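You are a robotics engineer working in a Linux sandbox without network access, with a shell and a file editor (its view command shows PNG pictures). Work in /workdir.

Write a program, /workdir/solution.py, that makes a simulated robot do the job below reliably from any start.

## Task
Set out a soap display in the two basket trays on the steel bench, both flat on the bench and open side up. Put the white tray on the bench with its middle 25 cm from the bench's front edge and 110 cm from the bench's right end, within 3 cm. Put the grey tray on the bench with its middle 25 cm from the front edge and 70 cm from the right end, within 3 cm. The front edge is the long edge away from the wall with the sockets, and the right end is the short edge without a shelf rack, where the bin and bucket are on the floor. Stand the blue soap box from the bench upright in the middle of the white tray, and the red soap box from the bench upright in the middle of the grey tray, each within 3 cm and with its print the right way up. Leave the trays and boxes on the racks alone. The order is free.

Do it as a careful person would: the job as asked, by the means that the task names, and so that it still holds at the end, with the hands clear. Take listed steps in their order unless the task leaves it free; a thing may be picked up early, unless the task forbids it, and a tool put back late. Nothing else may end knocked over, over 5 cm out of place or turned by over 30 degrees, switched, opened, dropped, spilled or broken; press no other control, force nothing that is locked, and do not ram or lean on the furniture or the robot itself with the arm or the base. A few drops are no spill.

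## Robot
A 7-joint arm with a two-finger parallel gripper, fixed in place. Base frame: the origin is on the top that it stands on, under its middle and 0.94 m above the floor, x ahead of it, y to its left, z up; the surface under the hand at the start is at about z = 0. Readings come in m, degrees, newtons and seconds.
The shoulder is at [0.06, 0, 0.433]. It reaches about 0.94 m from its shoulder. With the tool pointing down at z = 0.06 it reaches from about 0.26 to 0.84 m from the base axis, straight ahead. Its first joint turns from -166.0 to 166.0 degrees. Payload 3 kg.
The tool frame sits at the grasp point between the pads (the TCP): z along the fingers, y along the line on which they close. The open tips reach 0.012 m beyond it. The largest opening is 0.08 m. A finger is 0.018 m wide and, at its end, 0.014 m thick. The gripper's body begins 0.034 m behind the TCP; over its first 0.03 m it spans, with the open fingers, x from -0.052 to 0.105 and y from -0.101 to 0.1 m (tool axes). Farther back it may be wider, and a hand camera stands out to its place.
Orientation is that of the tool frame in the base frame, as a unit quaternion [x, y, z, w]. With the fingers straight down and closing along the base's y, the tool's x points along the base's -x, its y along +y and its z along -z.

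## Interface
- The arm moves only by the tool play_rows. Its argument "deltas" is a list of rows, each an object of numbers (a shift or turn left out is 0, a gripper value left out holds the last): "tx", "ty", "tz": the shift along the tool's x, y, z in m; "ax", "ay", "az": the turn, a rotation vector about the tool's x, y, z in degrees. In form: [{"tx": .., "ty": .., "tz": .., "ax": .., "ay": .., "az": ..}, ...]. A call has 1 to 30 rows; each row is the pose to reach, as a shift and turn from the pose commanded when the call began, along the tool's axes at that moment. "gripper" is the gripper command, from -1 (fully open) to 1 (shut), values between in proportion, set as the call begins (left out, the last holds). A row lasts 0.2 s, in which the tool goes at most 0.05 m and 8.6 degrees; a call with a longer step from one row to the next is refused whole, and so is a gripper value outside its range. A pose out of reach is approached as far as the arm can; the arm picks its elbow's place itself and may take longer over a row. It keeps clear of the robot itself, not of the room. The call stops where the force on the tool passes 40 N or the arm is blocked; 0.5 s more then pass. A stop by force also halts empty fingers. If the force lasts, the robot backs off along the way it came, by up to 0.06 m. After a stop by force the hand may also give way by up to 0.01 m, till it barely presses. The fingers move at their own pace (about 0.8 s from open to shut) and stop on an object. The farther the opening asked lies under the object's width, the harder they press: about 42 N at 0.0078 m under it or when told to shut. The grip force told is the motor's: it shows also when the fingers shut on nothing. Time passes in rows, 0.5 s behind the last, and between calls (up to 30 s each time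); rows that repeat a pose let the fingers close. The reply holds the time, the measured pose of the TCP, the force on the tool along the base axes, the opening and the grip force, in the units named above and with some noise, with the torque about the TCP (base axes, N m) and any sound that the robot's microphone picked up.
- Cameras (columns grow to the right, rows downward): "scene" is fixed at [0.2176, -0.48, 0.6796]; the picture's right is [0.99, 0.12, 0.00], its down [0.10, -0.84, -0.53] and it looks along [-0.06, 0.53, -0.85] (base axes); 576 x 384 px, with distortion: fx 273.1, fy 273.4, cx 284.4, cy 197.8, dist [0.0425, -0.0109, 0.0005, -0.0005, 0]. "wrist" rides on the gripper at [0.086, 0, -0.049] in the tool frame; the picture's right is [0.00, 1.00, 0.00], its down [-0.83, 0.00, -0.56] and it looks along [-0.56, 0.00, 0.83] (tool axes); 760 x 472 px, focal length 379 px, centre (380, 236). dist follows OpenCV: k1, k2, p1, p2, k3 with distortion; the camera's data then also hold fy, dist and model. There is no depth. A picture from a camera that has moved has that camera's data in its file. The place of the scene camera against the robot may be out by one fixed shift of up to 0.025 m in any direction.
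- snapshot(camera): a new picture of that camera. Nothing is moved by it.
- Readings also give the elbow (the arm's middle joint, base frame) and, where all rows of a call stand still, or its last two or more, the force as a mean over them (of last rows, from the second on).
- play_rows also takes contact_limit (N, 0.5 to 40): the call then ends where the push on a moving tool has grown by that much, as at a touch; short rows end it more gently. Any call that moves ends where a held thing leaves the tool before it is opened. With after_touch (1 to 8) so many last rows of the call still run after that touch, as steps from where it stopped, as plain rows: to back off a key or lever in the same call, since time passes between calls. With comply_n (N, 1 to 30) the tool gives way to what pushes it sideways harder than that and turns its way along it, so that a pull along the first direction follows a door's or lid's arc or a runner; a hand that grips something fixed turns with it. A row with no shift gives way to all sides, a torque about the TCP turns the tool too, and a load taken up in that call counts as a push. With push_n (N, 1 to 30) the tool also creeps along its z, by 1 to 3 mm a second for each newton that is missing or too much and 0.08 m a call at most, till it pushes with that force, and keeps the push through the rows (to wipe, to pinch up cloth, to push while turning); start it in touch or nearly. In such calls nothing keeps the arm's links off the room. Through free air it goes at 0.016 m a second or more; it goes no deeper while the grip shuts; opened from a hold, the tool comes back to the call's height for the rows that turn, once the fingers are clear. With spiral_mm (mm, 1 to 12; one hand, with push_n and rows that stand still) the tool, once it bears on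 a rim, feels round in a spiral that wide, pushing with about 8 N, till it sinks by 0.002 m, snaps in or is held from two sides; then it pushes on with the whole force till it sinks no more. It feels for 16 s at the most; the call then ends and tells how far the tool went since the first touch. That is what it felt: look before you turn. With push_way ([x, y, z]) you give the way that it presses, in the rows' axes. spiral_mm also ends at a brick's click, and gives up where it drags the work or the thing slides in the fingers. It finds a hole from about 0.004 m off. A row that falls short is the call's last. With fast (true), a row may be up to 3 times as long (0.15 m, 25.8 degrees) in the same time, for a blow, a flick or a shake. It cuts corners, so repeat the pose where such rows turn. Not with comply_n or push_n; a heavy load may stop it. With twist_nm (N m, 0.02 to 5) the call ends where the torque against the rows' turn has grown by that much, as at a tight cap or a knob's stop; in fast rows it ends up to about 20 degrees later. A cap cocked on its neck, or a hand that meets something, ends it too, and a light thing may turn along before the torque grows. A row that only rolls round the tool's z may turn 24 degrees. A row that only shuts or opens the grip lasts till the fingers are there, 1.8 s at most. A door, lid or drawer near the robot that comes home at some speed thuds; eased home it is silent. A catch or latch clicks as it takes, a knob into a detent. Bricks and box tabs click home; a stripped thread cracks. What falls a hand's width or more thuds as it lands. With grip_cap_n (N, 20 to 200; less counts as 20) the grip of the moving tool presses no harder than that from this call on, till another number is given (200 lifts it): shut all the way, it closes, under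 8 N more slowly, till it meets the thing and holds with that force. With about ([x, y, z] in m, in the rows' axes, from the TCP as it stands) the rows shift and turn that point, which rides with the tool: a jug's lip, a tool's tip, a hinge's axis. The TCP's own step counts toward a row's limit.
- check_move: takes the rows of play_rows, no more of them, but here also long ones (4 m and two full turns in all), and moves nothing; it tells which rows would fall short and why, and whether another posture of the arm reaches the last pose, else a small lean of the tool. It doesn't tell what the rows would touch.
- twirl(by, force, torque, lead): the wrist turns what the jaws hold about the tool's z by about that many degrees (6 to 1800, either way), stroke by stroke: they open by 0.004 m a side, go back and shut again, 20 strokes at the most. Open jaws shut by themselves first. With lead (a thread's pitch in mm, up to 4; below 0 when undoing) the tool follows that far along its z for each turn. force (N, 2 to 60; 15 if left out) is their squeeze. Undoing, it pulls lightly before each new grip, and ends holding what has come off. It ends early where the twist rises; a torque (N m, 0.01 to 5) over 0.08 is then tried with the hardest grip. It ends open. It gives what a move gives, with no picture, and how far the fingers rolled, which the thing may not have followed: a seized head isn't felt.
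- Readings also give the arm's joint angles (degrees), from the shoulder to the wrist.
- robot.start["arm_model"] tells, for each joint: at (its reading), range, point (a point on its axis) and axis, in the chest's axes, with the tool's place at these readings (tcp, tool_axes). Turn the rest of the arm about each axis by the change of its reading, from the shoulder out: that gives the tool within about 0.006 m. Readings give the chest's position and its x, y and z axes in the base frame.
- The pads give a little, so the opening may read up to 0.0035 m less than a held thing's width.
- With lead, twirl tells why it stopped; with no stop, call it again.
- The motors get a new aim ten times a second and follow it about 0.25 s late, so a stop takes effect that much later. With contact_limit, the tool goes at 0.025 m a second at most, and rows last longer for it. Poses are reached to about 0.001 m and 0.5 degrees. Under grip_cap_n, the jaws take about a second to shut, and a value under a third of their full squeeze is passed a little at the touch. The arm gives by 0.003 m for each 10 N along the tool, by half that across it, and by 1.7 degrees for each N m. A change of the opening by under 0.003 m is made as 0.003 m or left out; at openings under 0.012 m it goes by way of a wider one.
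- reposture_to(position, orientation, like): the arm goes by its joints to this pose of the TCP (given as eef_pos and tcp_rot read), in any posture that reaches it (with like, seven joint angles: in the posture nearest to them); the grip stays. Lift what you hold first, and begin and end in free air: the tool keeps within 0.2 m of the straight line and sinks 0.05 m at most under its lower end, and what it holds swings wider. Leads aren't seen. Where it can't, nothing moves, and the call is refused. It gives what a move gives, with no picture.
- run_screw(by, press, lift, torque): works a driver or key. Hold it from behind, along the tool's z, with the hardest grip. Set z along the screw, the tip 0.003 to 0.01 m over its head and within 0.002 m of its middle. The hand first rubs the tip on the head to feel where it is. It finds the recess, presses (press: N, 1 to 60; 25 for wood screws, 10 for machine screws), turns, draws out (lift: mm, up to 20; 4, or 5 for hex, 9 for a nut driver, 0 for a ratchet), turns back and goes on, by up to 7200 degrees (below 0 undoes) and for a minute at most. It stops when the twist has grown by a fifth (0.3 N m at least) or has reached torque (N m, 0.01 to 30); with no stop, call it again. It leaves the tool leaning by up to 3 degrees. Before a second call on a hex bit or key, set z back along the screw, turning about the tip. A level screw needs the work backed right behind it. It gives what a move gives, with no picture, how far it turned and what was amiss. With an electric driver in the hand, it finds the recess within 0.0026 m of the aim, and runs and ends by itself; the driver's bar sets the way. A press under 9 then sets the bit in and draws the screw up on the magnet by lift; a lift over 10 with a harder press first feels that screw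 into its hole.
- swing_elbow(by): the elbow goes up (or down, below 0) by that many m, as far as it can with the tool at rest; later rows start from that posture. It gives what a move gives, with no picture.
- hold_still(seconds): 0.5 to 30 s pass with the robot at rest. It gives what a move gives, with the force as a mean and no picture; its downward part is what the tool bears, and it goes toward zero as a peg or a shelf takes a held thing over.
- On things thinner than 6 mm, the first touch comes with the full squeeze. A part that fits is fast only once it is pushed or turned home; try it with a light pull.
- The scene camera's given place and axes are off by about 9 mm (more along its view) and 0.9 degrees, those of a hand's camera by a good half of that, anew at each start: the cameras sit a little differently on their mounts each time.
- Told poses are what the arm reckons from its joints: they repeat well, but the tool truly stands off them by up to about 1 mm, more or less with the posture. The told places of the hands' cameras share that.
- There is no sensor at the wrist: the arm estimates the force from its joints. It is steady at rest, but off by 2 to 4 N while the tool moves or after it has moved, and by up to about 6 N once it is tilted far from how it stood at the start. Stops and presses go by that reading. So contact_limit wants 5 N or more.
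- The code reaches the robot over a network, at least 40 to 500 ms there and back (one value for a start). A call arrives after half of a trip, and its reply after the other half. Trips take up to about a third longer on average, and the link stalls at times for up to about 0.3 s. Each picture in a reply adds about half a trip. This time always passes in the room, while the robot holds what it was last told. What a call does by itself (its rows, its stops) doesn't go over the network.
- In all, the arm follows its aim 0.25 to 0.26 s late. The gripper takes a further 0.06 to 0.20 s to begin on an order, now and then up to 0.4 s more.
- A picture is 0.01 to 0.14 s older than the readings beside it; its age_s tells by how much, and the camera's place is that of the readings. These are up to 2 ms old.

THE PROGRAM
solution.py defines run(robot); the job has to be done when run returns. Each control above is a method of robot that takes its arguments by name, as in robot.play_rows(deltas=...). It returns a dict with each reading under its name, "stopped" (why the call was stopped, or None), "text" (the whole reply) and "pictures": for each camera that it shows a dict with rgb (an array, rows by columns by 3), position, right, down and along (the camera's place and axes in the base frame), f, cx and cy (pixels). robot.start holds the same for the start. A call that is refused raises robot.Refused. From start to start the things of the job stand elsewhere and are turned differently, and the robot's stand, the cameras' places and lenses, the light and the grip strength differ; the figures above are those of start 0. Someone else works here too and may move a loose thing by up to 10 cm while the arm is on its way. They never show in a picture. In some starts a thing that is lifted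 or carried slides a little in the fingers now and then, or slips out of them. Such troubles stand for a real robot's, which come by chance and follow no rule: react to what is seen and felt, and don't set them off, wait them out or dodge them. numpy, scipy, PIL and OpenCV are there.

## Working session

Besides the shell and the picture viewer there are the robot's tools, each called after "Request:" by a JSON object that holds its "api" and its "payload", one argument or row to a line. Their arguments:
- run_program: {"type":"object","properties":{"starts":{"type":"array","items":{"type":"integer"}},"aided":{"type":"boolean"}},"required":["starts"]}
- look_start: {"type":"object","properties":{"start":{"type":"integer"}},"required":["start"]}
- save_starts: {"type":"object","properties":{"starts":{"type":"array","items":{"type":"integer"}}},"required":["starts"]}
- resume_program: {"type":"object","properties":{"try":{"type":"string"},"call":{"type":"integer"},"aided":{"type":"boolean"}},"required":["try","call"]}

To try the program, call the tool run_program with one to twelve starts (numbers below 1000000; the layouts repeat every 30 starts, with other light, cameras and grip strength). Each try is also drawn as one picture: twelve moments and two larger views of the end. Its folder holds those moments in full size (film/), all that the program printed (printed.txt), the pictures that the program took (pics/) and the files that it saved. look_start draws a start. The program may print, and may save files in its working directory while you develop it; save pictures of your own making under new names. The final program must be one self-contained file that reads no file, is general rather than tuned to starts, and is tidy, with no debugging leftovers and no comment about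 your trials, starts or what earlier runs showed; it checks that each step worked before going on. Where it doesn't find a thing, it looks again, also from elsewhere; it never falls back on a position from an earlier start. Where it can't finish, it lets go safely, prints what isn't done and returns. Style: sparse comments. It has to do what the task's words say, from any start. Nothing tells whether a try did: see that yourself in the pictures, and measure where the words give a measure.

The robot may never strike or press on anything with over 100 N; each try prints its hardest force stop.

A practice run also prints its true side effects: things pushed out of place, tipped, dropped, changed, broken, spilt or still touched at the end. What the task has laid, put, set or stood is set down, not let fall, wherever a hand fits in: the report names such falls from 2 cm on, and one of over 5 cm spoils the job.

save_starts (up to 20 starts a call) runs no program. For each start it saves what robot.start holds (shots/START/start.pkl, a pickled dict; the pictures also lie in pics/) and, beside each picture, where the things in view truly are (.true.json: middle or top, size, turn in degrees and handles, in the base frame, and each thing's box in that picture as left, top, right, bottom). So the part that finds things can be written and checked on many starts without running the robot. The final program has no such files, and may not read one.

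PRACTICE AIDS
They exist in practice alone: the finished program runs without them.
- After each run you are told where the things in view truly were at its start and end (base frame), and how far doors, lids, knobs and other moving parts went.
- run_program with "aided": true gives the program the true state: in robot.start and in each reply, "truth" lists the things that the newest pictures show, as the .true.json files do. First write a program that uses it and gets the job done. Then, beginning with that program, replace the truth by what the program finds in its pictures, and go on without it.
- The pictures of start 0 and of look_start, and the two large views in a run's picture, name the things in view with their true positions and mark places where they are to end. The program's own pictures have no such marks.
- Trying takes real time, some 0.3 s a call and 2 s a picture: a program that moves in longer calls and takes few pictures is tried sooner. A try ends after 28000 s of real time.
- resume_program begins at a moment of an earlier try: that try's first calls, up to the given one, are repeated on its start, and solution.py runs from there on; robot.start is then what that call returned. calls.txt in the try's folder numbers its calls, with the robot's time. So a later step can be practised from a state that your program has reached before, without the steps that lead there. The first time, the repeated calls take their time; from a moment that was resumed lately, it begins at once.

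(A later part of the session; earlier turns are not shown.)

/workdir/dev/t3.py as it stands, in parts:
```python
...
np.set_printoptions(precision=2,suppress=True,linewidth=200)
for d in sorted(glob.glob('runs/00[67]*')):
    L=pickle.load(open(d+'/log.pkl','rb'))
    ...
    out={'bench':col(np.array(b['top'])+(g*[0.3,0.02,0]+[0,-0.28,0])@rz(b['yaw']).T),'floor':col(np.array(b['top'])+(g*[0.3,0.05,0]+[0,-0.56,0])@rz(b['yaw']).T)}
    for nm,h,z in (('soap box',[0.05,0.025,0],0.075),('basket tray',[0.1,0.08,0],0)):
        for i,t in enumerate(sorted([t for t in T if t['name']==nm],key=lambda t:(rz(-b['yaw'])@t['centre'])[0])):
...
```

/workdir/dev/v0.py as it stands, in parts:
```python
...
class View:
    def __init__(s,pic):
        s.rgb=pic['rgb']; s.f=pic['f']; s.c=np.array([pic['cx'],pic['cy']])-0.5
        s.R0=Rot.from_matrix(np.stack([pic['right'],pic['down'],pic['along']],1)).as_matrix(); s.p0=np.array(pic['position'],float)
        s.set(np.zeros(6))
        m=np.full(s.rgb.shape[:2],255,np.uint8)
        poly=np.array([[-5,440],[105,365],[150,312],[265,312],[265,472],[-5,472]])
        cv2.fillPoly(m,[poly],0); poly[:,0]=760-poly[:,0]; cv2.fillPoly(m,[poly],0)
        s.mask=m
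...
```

View /workdir/view/a.png

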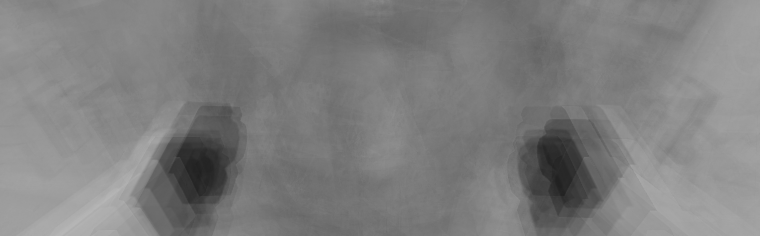

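```bash
cd /workdir; cat > parts/a_head.py <<'E'
"""Soap display: stand each soap box in its tray, then slide the trays to their places on the bench."""
import itertools
from dataclasses import dataclass, replace

import cv2
import numpy as np
from scipy.optimize import least_squares
from scipy.spatial.transform import Rotation

# The job: tray middles as (from the right end, from the front edge), and the box that each one gets.
PLACES = {"white": (1.10, 0.25), "grey": (0.70, 0.25)}
BOX_OF = {"white": "blue", "grey": "red"}

BOX_HALF = np.array([0.065, 0.030, 0.0375])
TRAY_HALF = np.array([0.177, 0.147])
TRAY_CORNER = 0.048
RIM_Z, HANDLE_Z, TRAY_FLOOR_Z = 0.064, 0.076, 0.003
FLOOR_Z = -0.94

SHOULDER = np.array([0.06, 0.0, 0.433])
UP = np.array([0.0, 0.0, 1.0])
TOOL_DOWN = np.diag([-1.0, 1.0, -1.0])


class Trouble(Exception):
    """The job cannot go on."""


# ---------------------------------------------------------------- geometry

def turn(axis, degrees):
    c, s = np.cos(np.radians(degrees)), np.sin(np.radians(degrees))
    i, j = {"x": (1, 2), "y": (2, 0), "z": (0, 1)}[axis]
    R = np.eye(3)
    R[i, i], R[i, j], R[j, i], R[j, j] = c, -s, s, c
    return R


def wrap(degrees, period=360.0):
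    return (degrees + period / 2) % period - period / 2


def heading(v):
    return float(np.degrees(np.arctan2(v[1], v[0])))


def unit(v):
    return v / (np.linalg.norm(v, axis=-1, keepdims=True) + 1e-12)


def at_height(p, z):
    return np.array([p[0], p[1], z])


def flat_distance(a, b):
    return float(np.hypot(a[0] - b[0], a[1] - b[1]))


def angle_between(Ra, Rb):
    return float(np.degrees(Rotation.from_matrix(Ra.T @ Rb).magnitude()))


def rounded_distance(xy, half, radius):
    """Signed distance from a rounded rectangle round the origin."""
    q = np.abs(xy) - half + radius
    return np.linalg.norm(np.maximum(q, 0), axis=-1) + np.minimum(q.max(axis=-1), 0) - radius


def tray_rim(step=0.008):
    """Points and tangents of the rim's outer edge, with the raised handle at each end."""
    a, b = TRAY_HALF - TRAY_CORNER
    arc = np.linspace(0, np.pi / 2, 10)[1:-1]
    side = np.linspace(0, b, round(b / step))[1:]
    quarter = np.vstack([np.c_[np.full(len(side), TRAY_HALF[0]), side],
                         np.c_[a + TRAY_CORNER * np.cos(arc), b + TRAY_CORNER * np.sin(arc)],
                         np.c_[np.linspace(a, step / 2, round(a / step)), np.full(round(a / step), TRAY_HALF[1])]])
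    half = np.vstack([[[TRAY_HALF[0], 0]], quarter, quarter[::-1] * [-1, 1]])
    xy = np.vstack([half, -half])
    bulge = np.cos(np.pi / 2 * np.minimum(np.abs(xy[:, 1]) / 0.082, 1)) ** 1.2
    points = np.c_[xy[:, 0] + np.sign(xy[:, 0]) * 0.004 * bulge, xy[:, 1], RIM_Z + (HANDLE_Z - RIM_Z) * bulge]
    return points, unit(np.roll(points, -1, 0) - np.roll(points, 1, 0))


def box_edges(step=0.005):
    """Points and tangents of a box's edges, and the normals of the two faces that meet there."""
    points, tangents, normals = [], [], []
    for k, si, sj in itertools.product(range(3), (-1, 1), (-1, 1)):
        along, ni, nj = np.eye(3)[k], si * np.eye(3)[(k + 1) % 3], sj * np.eye(3)[(k + 2) % 3]
        span = BOX_HALF[k] - 0.004
        for t in np.linspace(-span, span, round(2 * span / step)):
            points.append((ni + nj) * (BOX_HALF - 0.0003) + t * along)
            tangents.append(along)
            normals.append((ni, nj))
    return np.array(points), np.array(tangents), np.array(normals)


RIM_POINTS, RIM_TANGENTS = tray_rim()
EDGE_POINTS, EDGE_TANGENTS, EDGE_NORMALS = box_edges()


@dataclass
class Body:
    p: np.ndarray
    R: np.ndarray
    quality: float = 0.0

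    @property
    def yaw(self):
        return heading(self.R[:, 0])

    def world(self, points):
        return np.asarray(points) @ self.R.T + self.p

    def local(self, points):
        return (np.asarray(points) - self.p) @ self.R

    def placed(self, xy, yaw):
        return replace(self, p=at_height(xy, self.p[2]), R=turn("z", yaw - self.yaw) @ self.R)

    def nudged(self, step):
        """Moved by (x, y, yaw) or by (x, y, yaw, z, roll, pitch), in m and radians."""
        x, y, yaw, z, roll, pitch = np.r_[step, np.zeros(6 - len(step))]
        return replace(self, p=self.p + [x, y, z], R=Rotation.from_rotvec([roll, pitch, yaw]).as_matrix() @ self.R)


class Bench(Body):
    """Origin on the front edge (at the right end, once found), x to the right, y toward the wall."""

    def goal(self, colour):
        from_end, from_front = PLACES[colour]
        return Tray(self.world([-from_end, from_front, 0.0]), self.R)


class Tray(Body):
    def outline(self, eye):
        return self.world(RIM_POINTS), RIM_TANGENTS @ self.R.T

    def distance(self, points):
        return rounded_distance(self.local(points)[..., :2], TRAY_HALF, TRAY_CORNER)


class Box(Body):
    """x along its length, y toward its back, z toward its printed top."""

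    def outline(self, eye):
        facing = np.einsum("nkc,nc->nk", EDGE_NORMALS, unit(self.local(eye) - EDGE_POINTS))
        seen = facing.max(axis=1) > 0.05
        return self.world(EDGE_POINTS[seen]), EDGE_TANGENTS[seen] @ self.R.T

    def distance(self, points):
        return rounded_distance(self.local(points), BOX_HALF, 0.0)

    def hides(self, points, eye):
        start, ray = self.local(eye), self.local(points) - self.local(eye)
        ends = (np.array([-1, 1])[:, None, None] * (BOX_HALF + 0.003) - start) / (ray + 1e-12)
        enter, leave = ends.min(axis=0).max(axis=1), ends.max(axis=0).min(axis=1)
        return (enter < leave) & (enter < 1)

    @property
    def top(self):
        return float(self.p[2] + np.abs(self.R[2]) @ BOX_HALF)


E
cat > parts/b_vision.py <<'E'
# ---------------------------------------------------------------- pictures

def sample(image, uv):
    uv = np.asarray(uv, np.float32)
    flat = uv.reshape(-1, uv.shape[-2], 2)
    out = cv2.remap(image, flat, None, cv2.INTER_LINEAR, borderMode=cv2.BORDER_CONSTANT)
    return out.reshape(uv.shape[:-1] + image.shape[2:])


def blur(image, sigma):
    return cv2.GaussianBlur(image, (0, 0), sigma)


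class View:
    """A picture of the hand camera, with the camera's pose corrected by the calibration."""

    def __init__(self, picture, tcp, tool, gap):
        self.rgb = picture["rgb"]
        self.f = picture["f"]
        self.centre = np.array([picture["cx"], picture["cy"]]) - 0.5
        axes = np.column_stack([picture["right"], picture["down"], picture["along"]])
        self.told = np.array(picture["position"], float), Rotation.from_matrix(axes).as_matrix()
        self.hand = tcp, tool, gap
        self.keypoints = None
        r, g, b = cv2.split(np.log(blur(self.rgb.astype(np.float32), 0.8) + 12))
        self.tone = cv2.merge([(r + g + b) / 3, 1.5 * blur(r - g, 0.8), 2.0 * blur(b - g, 0.8)])
        self.correct(np.zeros(6))
        self.mask_fingers(30)

    def correct(self, offset):
        p, R = self.told
        self.p, self.R = p + R @ offset[:3], R @ Rotation.from_rotvec(offset[3:]).as_matrix()

    def mask_fingers(self, margin):
        tcp, tool, gap = self.hand
        mask = np.zeros(self.rgb.shape[:2], np.uint8)
        mask[3:-3, 3:-3] = 1
        for side in (-1, 1):
            corners = [(x, side * (gap / 2 + y), z) for x in (-0.011, 0.011)
                       for y, z in ((-0.001, 0.013), (0.015, 0.013), (-0.001, -0.03), (0.027, -0.03))]
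            hull = cv2.convexHull(self.project(np.array(corners) @ tool.T + tcp).astype(np.int32))
            cv2.fillConvexPoly(mask, hull, 0)
            cv2.polylines(mask, [hull], True, 0, 2 * margin)
        self.mask = mask.astype(np.float32)

    def project(self, points):
        q = (np.asarray(points) - self.p) @ self.R
        return np.where(q[..., 2:] > 0.005, q[..., :2] / np.maximum(q[..., 2:], 0.005) * self.f + self.centre, -1e4)

    def shows(self, points):
        return sample(self.mask, self.project(points)) > 0.99

    def rays(self, uv):
        return unit(np.c_[(uv - self.centre) / self.f, np.ones(len(uv))] @ self.R.T)

    def paint(self, colour):
        """0 to 1: how red or blue each pixel is. Differences of linear light outlast white glare."""
        light = (blur(self.rgb.astype(np.float32), 1.0) / 255) ** 2.2
        coarse = light[::4, ::4] + 1e-4
        r, g, b = cv2.split(light / np.median(coarse / coarse[..., 1:2], axis=(0, 1)).clip(0.8, 1.25) ** 0.7)
        excess = r - np.maximum(g, b) if colour == "red" else b - np.maximum(g, r)
        return np.clip((excess / (np.minimum(g, 0.1) + 0.004) - 0.55) / 0.6, 0, 1).astype(np.float32)

    def features(self):
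        if self.keypoints is None:
            grey = cv2.createCLAHE(2.0, (4, 4)).apply(cv2.cvtColor(self.rgb, cv2.COLOR_RGB2GRAY))
            sift = cv2.SIFT_create(1500, contrastThreshold=0.02, enable_precise_upscale=True)
            keys, codes = sift.detectAndCompute(grey, self.mask.astype(np.uint8))
            if len(keys) < 2:
                self.keypoints = np.zeros((2, 2)), np.zeros((2, 128), np.float32)
            else:
                self.keypoints = np.array([k.pt for k in keys]), np.sqrt(codes / codes.sum(1, keepdims=True))
        return self.keypoints


def find_edges(view, points, tangents, reach):
    """The best edge within `reach` pixels across each model point: its pixel, normal, strength and miss."""
    uv = view.project(points)
    along = unit(view.project(points + 0.001 * tangents) - uv)
    normal = along[:, ::-1] * [1, -1]
    steps = np.arange(-np.ceil(reach) - 2, np.ceil(reach) + 3)
    lines = uv[:, None] + steps[:, None] * normal[:, None]
    tone = sum(sample(view.tone, lines + t * along[:, None]) for t in (-1.5, 0, 1.5)) / 3
    slope = np.linalg.norm(tone[:, 2:] - tone[:, :-2], axis=2) / 2
    inner = slope[:, 1:-1]
    peaks = inner * ((inner >= slope[:, :-2]) & (inner >= slope[:, 2:]))
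    k = np.argmax(np.sqrt(peaks) * np.exp(-0.5 * (steps[2:-2] / reach) ** 2), axis=1)
    rows = np.arange(len(uv))
    a, b, c = (slope[rows, k + d] for d in range(3))
    miss = steps[2:-2][k] + np.clip(0.5 * (c - a) / np.maximum(2 * b - a - c, 1e-6), -0.5, 0.5)
    strength = np.clip(peaks[rows, k] / 0.025, 0, 1)
    return uv + miss[:, None] * normal, normal, strength, miss


def match_outline(thing, view, reach, others=()):
    """Pairs the thing's visible outline (in its own frame) with edges up to `reach` metres off."""
    points, tangents = thing.outline(view.p)
    seen = view.shows(points)
    for other in others:
        seen &= ~other.hides(points, view.p)
    if seen.sum() < 8:
        return None
    points, tangents = points[seen], tangents[seen]
    scale = view.f / np.median(np.linalg.norm(points - view.p, axis=1))
    uv, normal, strength, miss = find_edges(view, points, tangents, max(2.0, reach * scale))
    return thing.local(points), uv, normal, strength, miss / max(1.0, 0.0007 * scale), seen.mean(), scale


def outline_error(thing, view, match):
    local, uv, normal, strength = match[:4]
    return strength * np.sum((view.project(thing.world(local)) - uv) * normal, axis=1)


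def fit(thing, views, others=(), freedom=3, reaches=(0.008, 0.005, 0.003, 0.002)):
    """Pulls the thing's outline onto the edges in the views; quality is the share that they bear out."""
    probe = np.array([1e-4, 1e-4, 1e-3, 1e-4, 1e-3, 1e-3])[:freedom]
    for reach in reaches:
        matches = [(v, m) for v in views if (m := match_outline(thing, v, reach, others))]
        if not matches:
            return replace(thing, quality=0.0)
        error, *moved = (np.concatenate([outline_error(t, v, m) for v, m in matches])
                         for t in [thing] + [thing.nudged(d) for d in np.diag(probe)])
        J = (np.array(moved) - error).T
        spread = np.concatenate([np.full(len(m[0]), max(0.6, 0.3 * reach * m[6])) for _, m in matches])
        step = np.zeros(freedom)
        for _ in range(5):
            weight = 1 / (spread ** 2 + (error + J @ step) ** 2)
            step = -np.linalg.solve(J.T @ (J * weight[:, None]) + 1e-4 * np.eye(freedom), J.T @ (weight * error))
        thing = thing.nudged(step * probe)
    matches = [m for v in views if (m := match_outline(thing, v, 0.002, others))]
    if not matches:
        return replace(thing, quality=0.0)
    support = np.concatenate([m[3] * (np.abs(m[4]) < 1.5) for m in matches])
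    return replace(thing, quality=float(support.mean() * min(1.0, max(m[5] for m in matches) / 0.6)))


# ---------------------------------------------------------------- hand camera calibration

def epipolar(a, b, uv_a, uv_b):
    """How far (pixels) matched rays miss each other, and the height at which they meet."""
    ra, rb, base = a.rays(uv_a), b.rays(uv_b), b.p - a.p
    na, nb = np.cross(base, ra), np.cross(base, rb)
    error = a.f * np.sum(na * rb, axis=1) / np.sqrt(np.sum(na ** 2 + nb ** 2, axis=1) + 1e-12)
    cosine = np.sum(ra * rb, axis=1)
    depth = (ra @ base - cosine * (rb @ base)) / (1 - cosine ** 2 + 1e-9)
    return error, a.p[2] + ra[:, 2] * depth


def calibrate(views, things=(), offset=np.zeros(6)):
    """The camera's offset on its mount, from features seen in several views and from outlines of known size."""
    pairs = []
    for a, b in itertools.combinations(views, 2):
        (uv_a, code_a), (uv_b, code_b) = a.features(), b.features()
        good = np.array([(m.queryIdx, m.trainIdx) for m, n in cv2.BFMatcher().knnMatch(code_a, code_b, k=2)
                         if m.distance < 0.75 * n.distance], int).reshape(-1, 2)
        uv_a, uv_b = uv_a[good[:, 0]], uv_b[good[:, 1]]
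        error, height = epipolar(a, b, uv_a, uv_b)
        keep = (np.abs(error) < 14) & (height > -0.06) & (height < 0.25)
        if keep.sum() >= 5:
            pairs.append((a, b, uv_a[keep], uv_b[keep]))
    units = np.r_[[0.004] * 3, [0.008] * 3, [0.004, 0.004, 0.02] * len(things)]
    x = np.r_[offset, np.zeros(3 * len(things))] / units

    def apply(x):
        for view in views:
            view.correct((x * units)[:6])
        return [t.nudged(d) for t, d in zip(things, (x * units)[6:].reshape(-1, 3))]

    def errors(x):
        moved = apply(x)
        return np.concatenate([0.5 * x] + [epipolar(*pair)[0] for pair in pairs]
                              + [0.5 * outline_error(moved[i], v, m) for i, v, m in matches])

    for spread, reach in ((3.0, 0.006), (1.0, 0.004), (0.5, 0.002)):
        matches = [(i, v, m) for i, t in enumerate(apply(x)) for v in views if (m := match_outline(t, v, reach))]
        x = least_squares(errors, x, loss="cauchy", f_scale=spread, max_nfev=15).x
    apply(x)
    return (x * units)[:6]


# ---------------------------------------------------------------- trays and boxes

def plane_grid(frame, xs, ys, z):
    x, y = np.meshgrid(xs, ys)
    return frame.world(np.dstack([x, y, np.full_like(x, z)]))


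def direction_field(views, grid):
    """Edge directions on a level plane as (cos 2a, sin 2a), scaled by clearness and averaged over the views."""
    field, count = np.zeros(grid.shape[:2] + (2,), np.float32), np.zeros(grid.shape[:2], np.float32)
    for view in views:
        uv = view.project(grid)
        seen = cv2.erode((sample(view.mask, uv) > 0.99).astype(np.float32), np.ones((5, 5)))
        tone = blur(sample(view.tone, uv), 0.7)
        gx, gy = cv2.Sobel(tone, -1, 1, 0, scale=1 / 8), cv2.Sobel(tone, -1, 0, 1, scale=1 / 8)
        xx, yy, xy = (gx * gx).sum(2), (gy * gy).sum(2), (gx * gy).sum(2)
        field += np.dstack([xx - yy, 2 * xy]) * (seen / (xx + yy + 0.025 ** 2))[..., None]
        count += seen
    return blur(field / np.maximum(count, 1)[..., None], 0.8)


def scan(field, outline, tangents, cell, yaws, bonus, count):
    """The best few (column, row, yaw) for a flat outline in a direction field."""
    radius = int(np.linalg.norm(outline[:, :2], axis=1).max() / cell) + 2
    scores = []
    for yaw in yaws:
        points, along = outline @ turn("z", yaw).T, tangents @ turn("z", yaw).T
        col, row = (np.round(points[:, :2] / cell).astype(int) + radius).T
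        double = 2 * np.arctan2(along[:, 1], along[:, 0])
        score = bonus.copy()
        for channel, weights in enumerate((-np.cos(double), -np.sin(double))):
            kernel = np.zeros((2 * radius + 1,) * 2, np.float32)
            np.add.at(kernel, (row, col), weights / len(outline))
            score += cv2.filter2D(field[..., channel], -1, kernel, borderType=cv2.BORDER_CONSTANT)
        scores.append(score)
    best, which = np.max(scores, axis=0), np.argmax(scores, axis=0)
    rows, cols = np.nonzero((best >= cv2.dilate(best, np.ones((7, 7)))) & (best > 0.08))
    order = np.argsort(-best[rows, cols])[:count]
    return [(cols[i], rows[i], yaws[which[rows[i], cols[i]]]) for i in order]


def find_trays(views, frame, half, boxes=()):
    """Trays whose middles lie within `half` of the frame's origin, the clearest first."""
    cell = 0.003
    xs, ys = (np.arange(-h - 0.22, h + 0.22, cell) for h in half)
    grid = plane_grid(frame, xs, ys, RIM_Z)
    inside = (np.abs(ys)[:, None] <= half[1]) & (np.abs(xs) <= half[0])
    peaks = scan(direction_field(views, grid), RIM_POINTS, RIM_TANGENTS, cell, np.arange(0, 180, 2.5),
                 np.where(inside, 0, -1).astype(np.float32), 6)
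    fits = [fit(Tray(at_height(grid[row, col], 0.0), turn("z", frame.yaw + yaw)), views, boxes)
            for col, row, yaw in peaks]
    trays = []
    for tray in sorted(fits, key=lambda t: -t.quality):
        if tray.quality > 0.5 and all(flat_distance(tray.p, t.p) > 0.24 for t in trays):
            trays.append(tray)
    return trays


def tray_brightness(tray, views):
    floor = plane_grid(tray, np.linspace(-0.12, 0.12, 13), np.linspace(-0.1, 0.1, 11), TRAY_FLOOR_Z).reshape(-1, 3)
    return float(np.median(np.concatenate([sample(v.tone, v.project(floor))[v.shows(floor), 0] for v in views])))


def find_box(views, colour, frame, half):
    """The upright box of that colour within `half` of the frame's origin, or None."""
    cell = 0.002
    xs, ys = (np.arange(-h - 0.08, h + 0.08, cell) for h in half)
    grid = plane_grid(frame, xs, ys, 2 * BOX_HALF[2] + 0.0015)
    paints = [v.paint(colour) for v in views]
    seen = sum(v.shows(grid).astype(np.float32) for v in views)
    paint = sum(sample(p * v.mask, v.project(grid)) for p, v in zip(paints, views)) / np.maximum(seen, 1)
    paint = blur(paint, 0.018 / cell)
    lid = EDGE_NORMALS[..., 2].max(axis=1) > 0
    peaks = scan(direction_field(views, grid), EDGE_POINTS[lid], EDGE_TANGENTS[lid], cell, np.arange(0, 180, 4.0),
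                 np.where(paint > 0.15, 0.4 * paint, -1).astype(np.float32), 5)
    fits = [fit(Box(at_height(grid[row, col], BOX_HALF[2] + 0.0015), turn("z", frame.yaw + yaw)), views)
            for col, row, yaw in peaks]
    return max(fits, key=lambda b: b.quality, default=None)


E
cat > dev/lib.py <<'E'
import pickle,glob,sys,time,os
src=''.join(open(f).read() for f in sorted(glob.glob('/workdir/parts/[a-y]_*.py')))
exec(compile(src,'/workdir/dev/_all.py','exec')); open('/workdir/dev/_all.py','w').write(src)
np.set_printoptions(precision=3,suppress=True,linewidth=200)
def mkview(r):
    g=r['reading']
    return View(r['pic'],np.array(g['eef_pos']),Rotation.from_quat(g['tcp_rot']).as_matrix(),g['finger_gap'])
def load(d):
    L=pickle.load(open(d+'/log.pkl','rb')); return L,[mkview(r) for r in L]
def true_things(T,name):
    return [(Tray if name=='basket tray' else Box)(np.array(t['centre'])*([1,1,0] if name=='basket tray' else 1),turn('z',t['yaw'])) for t in T if t['name']==name]
def true_bench(L):
    b=[t for r in L for t in r['truth'] if t['name'].startswith('stocking')][0]
    R=turn('z',b['yaw']); return Bench(np.array(b['top'])+R@[0.85,-0.45,0],R)
def err(t,TT):
    q=min(TT,key=lambda q:flat_distance(q.p,t.p)); return q.local(t.p)[:2]*1000,wrap(t.yaw-q.yaw,180)
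def draw(v,things,im=None):
    im=v.rgb[:,:,::-1].copy() if im is None else im
    for t in things:
        if t is None: continue
        for u in v.project(t.outline(v.p)[0]): cv2.circle(im,tuple(np.round(u).astype(int).tolist()),1,(0,255,0),-1)
    return im
def tile(ims,n=3,w=507):
    ims=[cv2.resize(i,(w,int(w*i.shape[0]/i.shape[1])),interpolation=cv2.INTER_AREA) for i in ims]
    while len(ims)%n: ims.append(ims[0]*0)
    cv2.imwrite('/workdir/view/a.png',np.vstack([np.hstack(ims[i:i+n]) for i in range(0,len(ims),n)]))
E
cat > dev/t4.py <<'E'
exec(open('dev/lib.py').read())
for d in sorted(glob.glob('runs/00[67]*')):
    L,V=load(d); B=true_bench(L)
    t0=time.time(); x=calibrate(V[:4]); t1=time.time()
    for v in V: v.correct(x); v.mask_fingers(8)
    fr=Body(B.world([-0.9,0.3,0]),B.R)
    T=find_trays(V[:4],fr,(0.45,0.3)); t2=time.time()
    bx=[find_box(V[:4],c,fr,(0.55,0.32)) for c in('blue','red')]; t3=time.time()
    TT=true_things(L[3]['truth'],'basket tray'); TB=true_things(L[3]['truth'],'soap box')
    def rep(T,bx): return ' '.join(f"[{e[0][0]:.1f} {e[0][1]:.1f} {e[1]:.1f} q{t.quality:.2f}]" for t,e in [(t,err(t,TT)) for t in T]+[(t,err(t,TB)) for t in bx if t])
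    print(d[-7:],rep(T,bx),np.round([t1-t0,t2-t1,t3-t2],1))
    x2=calibrate(V[:4],T+bx,x)
    print('       ',rep([fit(t,V[:4]) for t in T],[fit(t,V[:4]) for t in bx]),(x2-x)*1000,round(time.time()-t3,1))
E
python3 dev/t4.py
```

```text
_start0 [1.8 -2.2 0.1 q0.96] [-1.0 0.7 0.1 q0.93] [0.7 -1.2 -0.2 q0.93] [0.8 -0.8 0.1 q0.90] [0.5 0.9 2.2]
        [1.4 -2.3 0.2 q0.96] [-0.8 1.6 0.3 q0.95] [1.0 -1.2 -0.1 q0.93] [1.4 -0.7 0.2 q0.90] [ 0.89  -1.425 -0.065 -2.403 -1.507 -2.196] 0.4
_start1 [1.7 -2.0 -0.0 q0.85] [1.5 2.1 0.1 q0.79] [-0.2 -0.4 -0.2 q0.93] [-0.4 -0.9 0.2 q0.94] [0.4 0.9 2.1]
        [1.8 -0.8 -0.1 q0.80] [2.6 1.6 -0.1 q0.93] [-1.3 0.2 -0.3 q0.95] [-1.2 -1.2 -0.1 q0.94] [ 1.743  3.165 -1.441  4.904 -3.439  1.576] 0.4
start10 [-37.7 33.5 89.9 q0.64] [-0.7 -1.6 0.1 q0.62] [-1.1 4.0 -0.2 q0.65] [-4.7 3.8 0.0 q0.73] [0.3 0.9 2.1]
        [-37.6 32.9 89.7 q0.65] [1.7 -2.6 0.0 q0.98] [0.9 -1.3 0.1 q0.95] [0.1 -0.9 0.1 q0.95] [-0.585  3.558 -9.733  0.468  0.456  1.789] 0.4
_start2 [-1.4 3.1 0.0 q0.92] [3.3 -1.6 -0.1 q0.68] [-0.1 -0.0 -0.2 q0.97] [0.3 -0.2 0.1 q0.89] [0.4 0.9 2.1]
        [-3.1 3.6 -0.1 q0.81] [2.1 -0.7 -0.1 q0.88] [-0.0 0.7 -0.2 q0.99] [-0.7 1.2 0.1 q0.88] [ 0.808 -3.558  3.397 -4.212 -1.233 -1.03 ] 0.4
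start24 [2.0 -2.7 0.0 q0.94] [-2.2 -1.5 0.2 q0.91] [1.7 1.1 0.2 q0.81] [-0.8 2.2 0.3 q0.74] [0.4 0.9 2.1]
        [1.4 -1.8 0.0 q0.94] [-1.3 -1.4 0.1 q0.99] [0.2 1.3 -0.0 q0.96] [-0.5 1.5 0.1 q0.83] [ 1.869  1.482 -2.22   2.557 -2.787  1.173] 0.4
_start3 [1.0 -0.2 0.0 q0.96] [-4.8 -1.5 -0.2 q0.89] [-0.3 2.3 -0.1 q0.90] [-2.6 2.4 -0.1 q0.85] [0.4 0.9 2.2]
        [1.3 -0.8 -0.0 q0.99] [-4.1 -2.4 -0.2 q0.90] [-0.0 2.3 -0.0 q0.86] [-2.9 2.6 -0.1 q0.83] [-0.426  2.242  1.706  4.17  -0.032  0.776] 0.4
_start4 [0.7 2.7 0.3 q0.86] [1.1 -2.5 0.2 q0.73] [-0.6 -2.7 -0.0 q0.90] [3.3 -2.8 0.2 q0.91] [0.3 0.8 2.1]
        [-2.0 1.3 -0.2 q0.85] [-0.2 -1.9 0.1 q0.97] [-0.4 -1.4 0.1 q0.94] [0.2 -1.3 0.1 q0.95] [-0.058 -2.558  5.67  -1.22  -0.382  1.146] 0.4
_start5 [2.5 6.7 0.5 q0.67] [-4.9 0.4 -1.7 q0.60] [0.7 -3.8 0.3 q0.76] [4.7 -2.2 0.6 q0.74] [0.4 0.9 2.1]
        [-1.8 2.1 -0.0 q0.86] [1.0 -2.1 0.1 q0.74] [-0.6 -1.3 0.1 q0.97] [0.1 -1.3 0.2 q0.93] [ 0.793 -4.656  9.98  -1.311 -2.177  5.398] 0.4
_start6 [0.2 2.2 0.3 q0.95] [1.7 0.2 0.2 q0.82] [-0.4 0.0 0.0 q0.94] [0.7 0.2 0.2 q0.94] [0.3 0.9 2.1]
        [-0.9 2.2 -0.1 q0.92] [1.9 1.3 0.1 q0.94] [-0.4 0.6 -0.0 q0.94] [0.5 -0.2 -0.0 q0.94] [ 2.994  2.959 -1.174  5.384 -4.843  1.161] 0.4
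_start7 [-1.3 -0.6 -0.1 q0.94] [2.3 -0.8 0.0 q0.84] [1.2 2.9 -0.0 q0.92] [-0.4 2.3 0.0 q0.89] [0.4 0.9 2.2]
        [-1.3 -0.1 -0.2 q0.96] [2.6 0.8 -0.2 q0.81] [-0.6 3.3 -0.3 q0.93] [-1.3 2.1 -0.2 q0.91] [-1.232  2.721 -1.599  3.306  1.083  3.167] 0.5
_start8 [-2.8 2.2 0.8 q0.79] [2.1 -1.3 0.3 q0.69] [0.3 0.6 0.2 q0.92] [0.7 1.8 0.4 q0.90] [0.4 0.9 2.1]
        [-3.5 -0.0 0.1 q0.94] [0.6 -0.8 0.2 q0.99] [0.5 1.5 0.2 q0.95] [-2.0 2.7 0.4 q0.86] [ 0.401 -1.068  3.968  0.084 -0.965 -0.242] 0.5
_start9 [-0.4 0.5 -0.1 q0.93] [2.1 -3.3 -0.0 q0.70] [-0.5 -2.4 0.1 q0.97] [0.8 -2.8 0.4 q0.94] [0.4 0.9 2.1]
        [-2.2 -0.6 0.0 q0.90] [1.0 -2.3 0.0 q0.91] [-0.4 -1.4 -0.2 q0.96] [-0.7 -1.4 0.1 q0.93] [ 1.436 -2.611  3.887 -2.772 -2.704 -1.244] 0.4
```

```bash
cd /workdir; cat > dev/t5.py <<'E'
exec(open('dev/lib.py').read())
rows=[[],[]]
for d in sorted(glob.glob('runs/005*')):
    L,V=load(d); B=true_bench(L)
    x=calibrate(V)
    for v in V: v.correct(x); v.mask_fingers(8)
    allT=[t for r in L for t in r['truth']]
    TT=list({tuple(t.p):t for t in true_things(allT,'basket tray')}.values()); TB=list({tuple(t.p):t for t in true_things(allT,'soap box')}.values())
    TT.sort(key=lambda t:B.local(t.p)[0])
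    x=calibrate(V,[fit(t,V) for t in TB],x)
    for k,t0 in enumerate(TT):
        t=fit(t0,V); print(d[-7:],k,err(t,TT),round(t.quality,2),[err(fit(b,V),TB)[0] for b in TB] if k else '')
        for v in V:
            P,Tn=t.outline(v.p); s=v.shows(P)
            if s.sum()<20: continue
            sc=v.f/np.median(np.linalg.norm(P-v.p,axis=1))
            uv,n,st,miss=find_edges(v,P[s],Tn[s],max(2,0.003*sc))
            out=np.cross(Tn[s],UP); out=unit(out*[1,1,0])
            jo=np.sum((v.project(P[s]+0.001*out)-v.project(P[s]))*n,1); jz=np.sum((v.project(P[s]+0.001*UP)-v.project(P[s]))*n,1)
            rows[k].append(np.c_[np.nonzero(s)[0],miss,jo,jz,st])
N=len(RIM_POINTS)
for k in (0,1):
    A=np.vstack(rows[k]); print('tray',k)
    for i in range(0,N//4+1,2):
        m=np.isin(A[:,0],[i,(N-i)%N,N//2-i,N//2+i])&(A[:,4]>0.8); a=A[m]
        r=least_squares(lambda q:np.r_[a[:,2]*q[0]+a[:,3]*q[1]-a[:,1],0.05*q],[0,0],loss='cauchy',f_scale=0.5)
        print(i,RIM_POINTS[i]*1000,r.x.round(1),end=' | ' if i%4==0 else '\n')
    print()
E
python3 dev/t5.py
```

```text
_start0 0 (array([ 1.559, -1.531]), -0.024182900071508584) 0.86 
_start0 1 (array([-0.322, -2.034]), -0.007113701925504756) 0.87 [array([ 0.395, -1.219]), array([ 0.203, -1.358])]
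_start1 0 (array([ 1.199, -1.209]), 0.10376094207589404) 0.83 
_start1 1 (array([1.498, 1.653]), 0.28631979523331097) 0.83 [array([-0.858, -0.146]), array([-0.911, -0.808])]
start10 0 (array([ 1.984, -2.335]), -0.03137872571500111) 0.9 
start10 1 (array([-0.322, -0.05 ]), -0.0044392860144597535) 0.85 [array([ 1.017, -2.096]), array([ 1.514, -2.502])]
start11 0 (array([ 2.773, -0.207]), 0.1270468489098988) 0.8 
start11 1 (array([-2.215,  0.918]), 0.8426997102935729) 0.82 [array([ 0.909, -0.354]), array([ 0.787, -0.413])]
start24 0 (array([ 0.34, -0.54]), 0.3316571886880979) 0.74 
start24 1 (array([-1.217,  0.557]), 0.09962198313300519) 0.7 [array([-0.778,  0.245]), array([-0.575,  0.773])]
_start7 0 (array([1.178, 1.269]), -0.030192468434449893) 0.81 
_start7 1 (array([1.483, 3.035]), -0.01797258787647138) 0.8 [array([-1.211,  1.86 ]), array([-1.135,  1.72 ])]
tray 0
0 [181.   0.  76.] [0.3 2.6] | 2 [180.719  18.     75.157] [0.3 2.2]
4 [179.93  36.    72.79] [0.3 1.9] | 6 [178.787  54.     69.362] [ 0.4 -0. ]
8 [177.547  72.     65.64 ] [ 0.3 -0.9] | 10 [177.  90.  64.] [ 0.5 -0.6]
12 [176.271 107.335  64.   ] [ 0.1 -0.2] | 14 [170.569 123.     64.   ] [-0.1 -0.5]
16 [159.854 135.77   64.   ] [-0.1 -0.7] | 18 [145.417 144.105  64.   ] [ 0.3 -0.9]
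20 [129. 147.  64.] [ 1.1 -1. ] | 22 [112.333 147.     64.   ] [ 1.2 -1. ]
24 [ 95.667 147.     64.   ] [ 1.3 -1.2] | 26 [ 79. 147.  64.] [ 1.4 -1.3]
28 [ 62.333 147.     64.   ] [ 1.4 -1.2] | 30 [ 45.667 147.     64.   ] [ 1.4 -1.2]
32 [ 29. 147.  64.] [ 1.4 -1.3] | 34 [ 12.333 147.     64.   ] [ 1.3 -1.3]

tray 1
0 [181.   0.  76.] [-0.7  0.6] | 2 [180.719  18.     75.157] [-0.7  0.7]
4 [179.93  36.    72.79] [-0.4  0.2] | 6 [178.787  54.     69.362] [-0.2 -0.5]
8 [177.547  72.     65.64 ] [-0.2 -1. ] | 10 [177.  90.  64.] [-0.1 -1.7]
12 [176.271 107.335  64.   ] [-0.6 -1. ] | 14 [170.569 123.     64.   ] [-0.1 -0.6]
16 [159.854 135.77   64.   ] [-0.3 -1.1] | 18 [145.417 144.105  64.   ] [-0.4 -1.7]
20 [129. 147.  64.] [-0.4 -2. ] | 22 [112.333 147.     64.   ] [-0.3 -2. ]
24 [ 95.667 147.     64.   ] [-0.4 -2.1] | 26 [ 79. 147.  64.] [-0.3 -0.5]
28 [ 62.333 147.     64.   ] [-0.4 -1. ] | 30 [ 45.667 147.     64.   ] [-0.6 -1.3]
32 [ 29. 147.  64.] [-0.6 -1.3] | 34 [ 12.333 147.     64.   ] [-0.5 -1.4]
```

```bash
cd /workdir; python3 - <<'E'
import re
p='parts/a_head.py'; s=open(p).read()
s=s.replace("RIM_Z, HANDLE_Z, TRAY_FLOOR_Z = 0.064, 0.076, 0.003","RIM_Z, HANDLE_Z, TRAY_FLOOR_Z = 0.063, 0.077, 0.003")
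s=s.replace('''class Bench(Body):
    """Origin on the front edge (at the right end, once found), x to the right, y toward the wall."""
''','''@dataclass
class Edge(Body):
    """A stretch of the bench's front edge, along x, with the bench on its +y side."""
    span: tuple = (-1.0, 1.0)

    def outline(self, eye):
        x = np.arange(*self.span, 0.01)
        return self.world(np.c_[x, 0 * x, 0 * x]), np.tile(self.R[:, 0], (len(x), 1))


class Bench(Edge):
    """Origin at the front right corner, x to the right, y toward the wall."""

    def outline(self, eye):
        front, along = super().outline(eye)
        y = np.arange(0.02, 0.7, 0.005)
        return (np.vstack([front, self.world(np.c_[0 * y, y, 0 * y])]),
                np.vstack([along, np.tile(self.R[:, 1], (len(y), 1))]))
''')
open(p,'w').write(s)
p='parts/b_vision.py'; s=open(p).read()
s=s.replace('''    strength = np.clip(peaks[rows, k] / 0.025, 0, 1)
    return uv + miss[:, None] * normal, normal, strength, miss
''','''    found = uv + miss[:, None] * normal
    before, after = (sample(view.tone, found + t * along) for t in (-2.0, 2.0))
    straight = np.linalg.norm(after - before, axis=1) / 4 < 0.35 * b
    return found, normal, np.clip(peaks[rows, k] / 0.02, 0, 1) * np.where(straight, 1.0, 0.1), miss
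''')
s=s.replace('''            for col, row, yaw in peaks]
    trays = []''','''            for col, row, yaw in peaks]
    trays = []''')
open(p,'w').write(s)
E
cat > parts/c_bench.py <<'E'
# ---------------------------------------------------------------- the bench

def floor_beyond(edge, views):
    """How well the views agree on what lies just beyond the edge, if it is taken to be the floor."""
    grid = plane_grid(edge, np.arange(edge.span[0] - 0.8, edge.span[1] + 0.8, 0.008),
                      np.arange(-1.4, 0.0, 0.008), FLOOR_Z)
    total, squares, count = np.zeros((3,) + grid.shape[:2])
    for view in views:
        crossing = edge.local(view.p + (grid - view.p) * view.p[2] / (view.p[2] - FLOOR_Z))
        seen = view.shows(grid) & (crossing[..., 1] < -0.01) & (crossing[..., 1] > -0.5)
        seen = cv2.erode(seen.astype(np.uint8), np.ones((11, 11)))
        light = sample(view.tone, view.project(grid))[..., 0]
        detail = np.clip(blur(light, 1.2) - blur(light, 2.5), -0.01, 0.01) * seen
        total, squares, count = total + detail, squares + detail ** 2, count + seen
    return float(np.sum(total ** 2 - squares) / (np.sum((count - 1) * squares) + 0.002))


def find_front(views):
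    """The longest straight edge at bench height that has the floor, and not the wall, beyond it."""
    cell = 0.007
    grid = plane_grid(Body(np.zeros(3), np.eye(3)), np.arange(-0.6, 1.4, cell), np.arange(-1.3, 1.3, cell), 0.0)
    field = direction_field(views, grid)
    strength = np.linalg.norm(field, axis=2)
    clear = strength > 0.2
    points, strength = grid[clear], strength[clear]
    normal = np.degrees(np.arctan2(field[clear, 1], field[clear, 0])) / 2
    lines = []
    for angle in np.arange(0, 360, 0.5):
        along = np.abs(wrap(normal - angle, 180)) < 8
        offset = points[along] @ turn("z", angle)[:, 0]
        votes, bins = np.histogram(offset, np.arange(0.0, 1.0, cell), weights=strength[along])
        votes = np.convolve(votes, [0.5, 1, 0.5], "same")
        lines.append((votes.max(), angle, bins[votes.argmax()] + cell / 2))
    edges = []
    for votes, angle, offset in sorted(lines, reverse=True):
        if len(edges) < 4 and all(abs(wrap(angle - e.yaw + 90)) > 15 for _, e in edges):
            edge = Edge(turn("z", angle)[:, 0] * offset, turn("z", angle + 90))
            local = edge.local(points)
            on_it = (np.abs(local[:, 1]) < 1.5 * cell) & (np.abs(wrap(normal - angle, 180)) < 8)
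            if on_it.sum() > 50:
                edge = replace(edge, span=tuple(np.percentile(local[on_it, 0], (1, 99))))
                edges.append((votes * np.clip(floor_beyond(edge, views), 0.02, 0.2), edge))
    if not edges:
        return None
    edge = fit(max(edges, key=lambda e: e[0])[1], views, reaches=(0.015, 0.008, 0.005, 0.003))
    return edge if edge.quality > 0.35 and np.ptp(edge.span) > 0.6 else None


def find_right_end(front, views):
    """The bench's frame, from where its bluish top gives way to wall and floor on the right; None if not in view."""
    cell = 0.005
    xs, ys = np.arange(-1.0, 2.0, cell), np.arange(-0.1, 0.65, cell)
    grid = plane_grid(front, xs, ys, 0.0)
    count = sum(v.shows(grid).astype(np.float32) for v in views)
    tone = sum(sample(v.tone, v.project(grid)) * v.shows(grid)[..., None] for v in views)
    blueness = (tone[..., 2] / 2.0 - tone[..., 1] / 1.5) / np.maximum(count, 1)
    known = (count > 0) & (np.linalg.norm(grid, axis=2) > 0.25)
    known_front = known & (xs > front.span[0]) & (xs < front.span[1])
    top = np.median(blueness[known_front & ((ys > 0.02) & (ys < 0.15))[:, None]])
    floor = np.median(blueness[known_front & (ys < -0.03)[:, None]])
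    known &= (ys > 0.02)[:, None]
    is_top = np.clip((blueness - (top + floor) / 2) / (top - floor) * 4, -1, 1) * known
    end = np.argmax(np.cumsum(is_top.sum(axis=0)))
    if xs[end] < 0 or -is_top[:, end + 4:end + 24].sum() * cell ** 2 < 0.012:
        return None
    across = (np.maximum(direction_field(views, grid)[..., 0], 0) * known).sum(axis=0)
    end += np.argmax(across[end - 8:end + 9]) - 8
    bench = Bench(front.world([xs[end], 0, 0]), front.R, span=(front.span[0] - xs[end], -0.02))
    above = [v for v in views if bench.local(v.p)[1] > 0.02]
    return fit(bench, above or views) if across[end] * cell > 0.12 else None


E
cat > dev/t6.py <<'E'
exec(open('dev/lib.py').read())
fb=floor_beyond
def floor_beyond(e,v):
    r=fb(e,v); print(f'   ({e.yaw:.0f},{np.linalg.norm(e.p):.2f},len {np.ptp(e.span):.2f}: {r:.2f})',end=''); return r
for d in sorted(glob.glob('runs/005*')):
    L,V=load(d); B=true_bench(L)
    x=calibrate(V[:3])
    for v in V: v.correct(x); v.mask_fingers(15)
    t0=time.time(); F=find_front(V[:3]); print()
    print(d[-7:],'front',B.local(F.p)[1].round(4),round(wrap(F.yaw-B.yaw),2),round(F.quality,2),np.round(F.span,2),round(time.time()-t0,1), 'end w/o views',find_right_end(F,V[:3]) is not None)
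    x=calibrate(V[:7],(),x)
    F=fit(F,V[:7]); E=find_right_end(F,V[:7])
    print('     ',E and ([(B.local(E.goal(c).p)-B.local(B.goal(c).p))[:2]*1000 for c in PLACES],round(wrap(E.yaw-B.yaw),2),round(E.quality,2)))
E
python3 dev/t6.py
```

```text
   (-0,0.23,len 1.04: 0.55)   (-179,0.67,len 0.97: 0.22)   (77,0.70,len 0.73: 0.03)   (166,0.46,len 1.29: -0.04)
_start0 front -0.0026 0.08 0.63 [0.16 1.2 ] 0.3 end w/o views False
      ([array([-3.151, -2.765]), array([-3.151, -2.84 ])], -0.01, 0.95)
   (45,0.78,len 1.02: 0.01)   (-136,0.13,len 0.95: 0.68)   (140,0.71,len 0.80: 0.05)   (63,0.37,len 1.67: 0.01)
_start1 front -0.0021 -0.64 0.86 [-1.21 -0.26] 0.3 end w/o views True
      ([array([-3.297, -1.07 ]), array([-3.298, -1.29 ])], -0.03, 0.56)
   (136,0.77,len 1.49: -0.04)   (118,0.33,len 1.63: 0.03)   (-44,0.14,len 0.93: 0.80)   (39,0.67,len 0.76: 0.00)
start10 front -0.002 0.09 0.7 [0.26 1.19] 0.3 end w/o views False
      ([array([ 2.332, -4.204]), array([ 2.331, -3.792])], 0.06, 0.9)
   (-0,0.13,len 0.97: 0.52)   (-179,0.52,len 1.08: -0.03)   (78,0.65,len 0.82: 0.08)   (164,0.35,len 0.99: -0.02)
start11 front -0.0049 -0.27 0.67 [0.22 1.2 ] 0.3 end w/o views False
      ([array([-2.714, -1.792]), array([-2.714, -1.654])], 0.02, 0.96)
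   (136,0.13,len 1.06: 0.41)   (-135,0.40,len 0.57: -0.00)   (-49,0.43,len 0.65: -0.00)   (-34,0.28,len 0.32: -0.00)
start24 front 0.0009 0.51 0.76 [-1.29 -0.23] 0.2 end w/o views False
      None
   (-1,0.77,len 1.16: -0.00)   (180,0.13,len 0.98: 0.30)   (96,0.69,len 1.18: 0.05)   (14,0.38,len 1.22: -0.02)
_start7 front 0.0018 -0.12 0.78 [-1.2  -0.22] 0.3 end w/o views False
      ([array([-1.647,  1.481]), array([-1.647,  1.22 ])], -0.04, 0.51)
```

```bash
cd /workdir; cat > dev/t7.py <<'E'
exec(open('dev/lib.py').read())
L,V=load('runs/005_start24'); B=true_bench(L)
L2,V2=load('runs/005_start7'); B2=true_bench(L2)
tile([draw(v,[B]) for v in V[2:5]]+[draw(v,[B2]) for v in V2[2:5]])
E
python3 dev/t7.py
```

```text
(no output)
```

View /workdir/view/a.png

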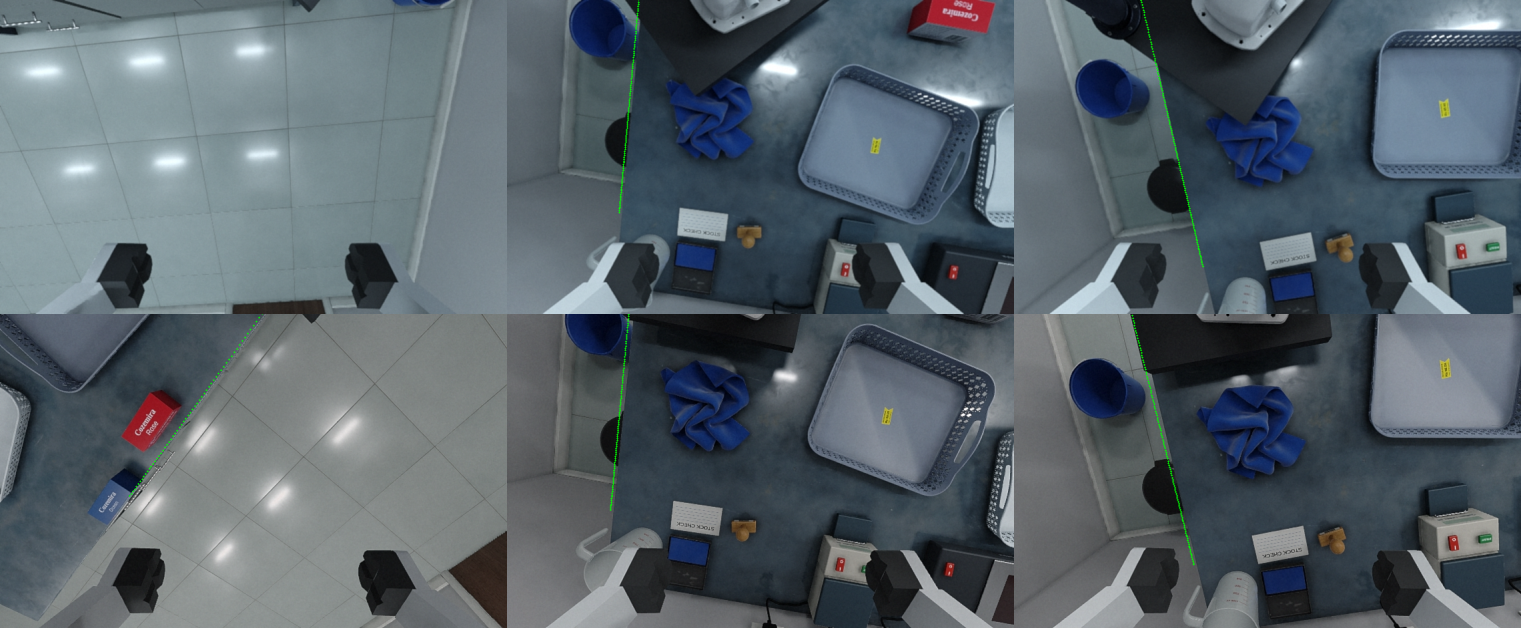

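```bash
cd /workdir; cat > dev/t7.py <<'E'
exec(open('dev/lib.py').read())
ims=[]
for s in (24,7,0):
    L,V=load(f'runs/005_start{s}'); B=true_bench(L)
    x=calibrate(V)
    for v in V: v.correct(x); v.mask_fingers(8)
    views=V[:7]
    xs, ys = np.arange(-1.6,0.4,0.004), np.arange(-0.1, 0.65, 0.004)
    grid=plane_grid(B,xs,ys,0.)
    count = sum(v.shows(grid).astype(np.float32) for v in views)
    tone = sum(sample(v.tone, v.project(grid)) * v.shows(grid)[..., None] for v in views)
    bl = (tone[..., 2] / 2.0 - tone[..., 1] / 1.5) / np.maximum(count, 1)
    ims.append(cv2.applyColorMap(np.clip(bl/0.6*255,0,255).astype(np.uint8)[::-1],cv2.COLORMAP_JET))
    if s!=0:
        grid=plane_grid(Body(np.zeros(3),np.eye(3)),np.arange(-0.3,0.3,0.0012),np.arange(-0.225,0,0.0012),0.1)
        im=(np.clip((sample(V[4].rgb,V[4].project(grid))/255)**0.6,0,1)*255).astype(np.uint8)[::-1,:,::-1].copy()
        for k in range(-3,4): cv2.line(im,(int(250+k*0.1/0.0012),0),(int(250+k*0.1/0.0012),10),(0,0,255)); cv2.line(im,(0,int(k*0.05/0.0012)),(500,int(k*0.05/0.0012)),(0,0,255))
        ims.append(cv2.resize(im,ims[0].shape[1::-1]))
tile(ims,2,500)
E
python3 dev/t7.py
```

```text
(no output)
```

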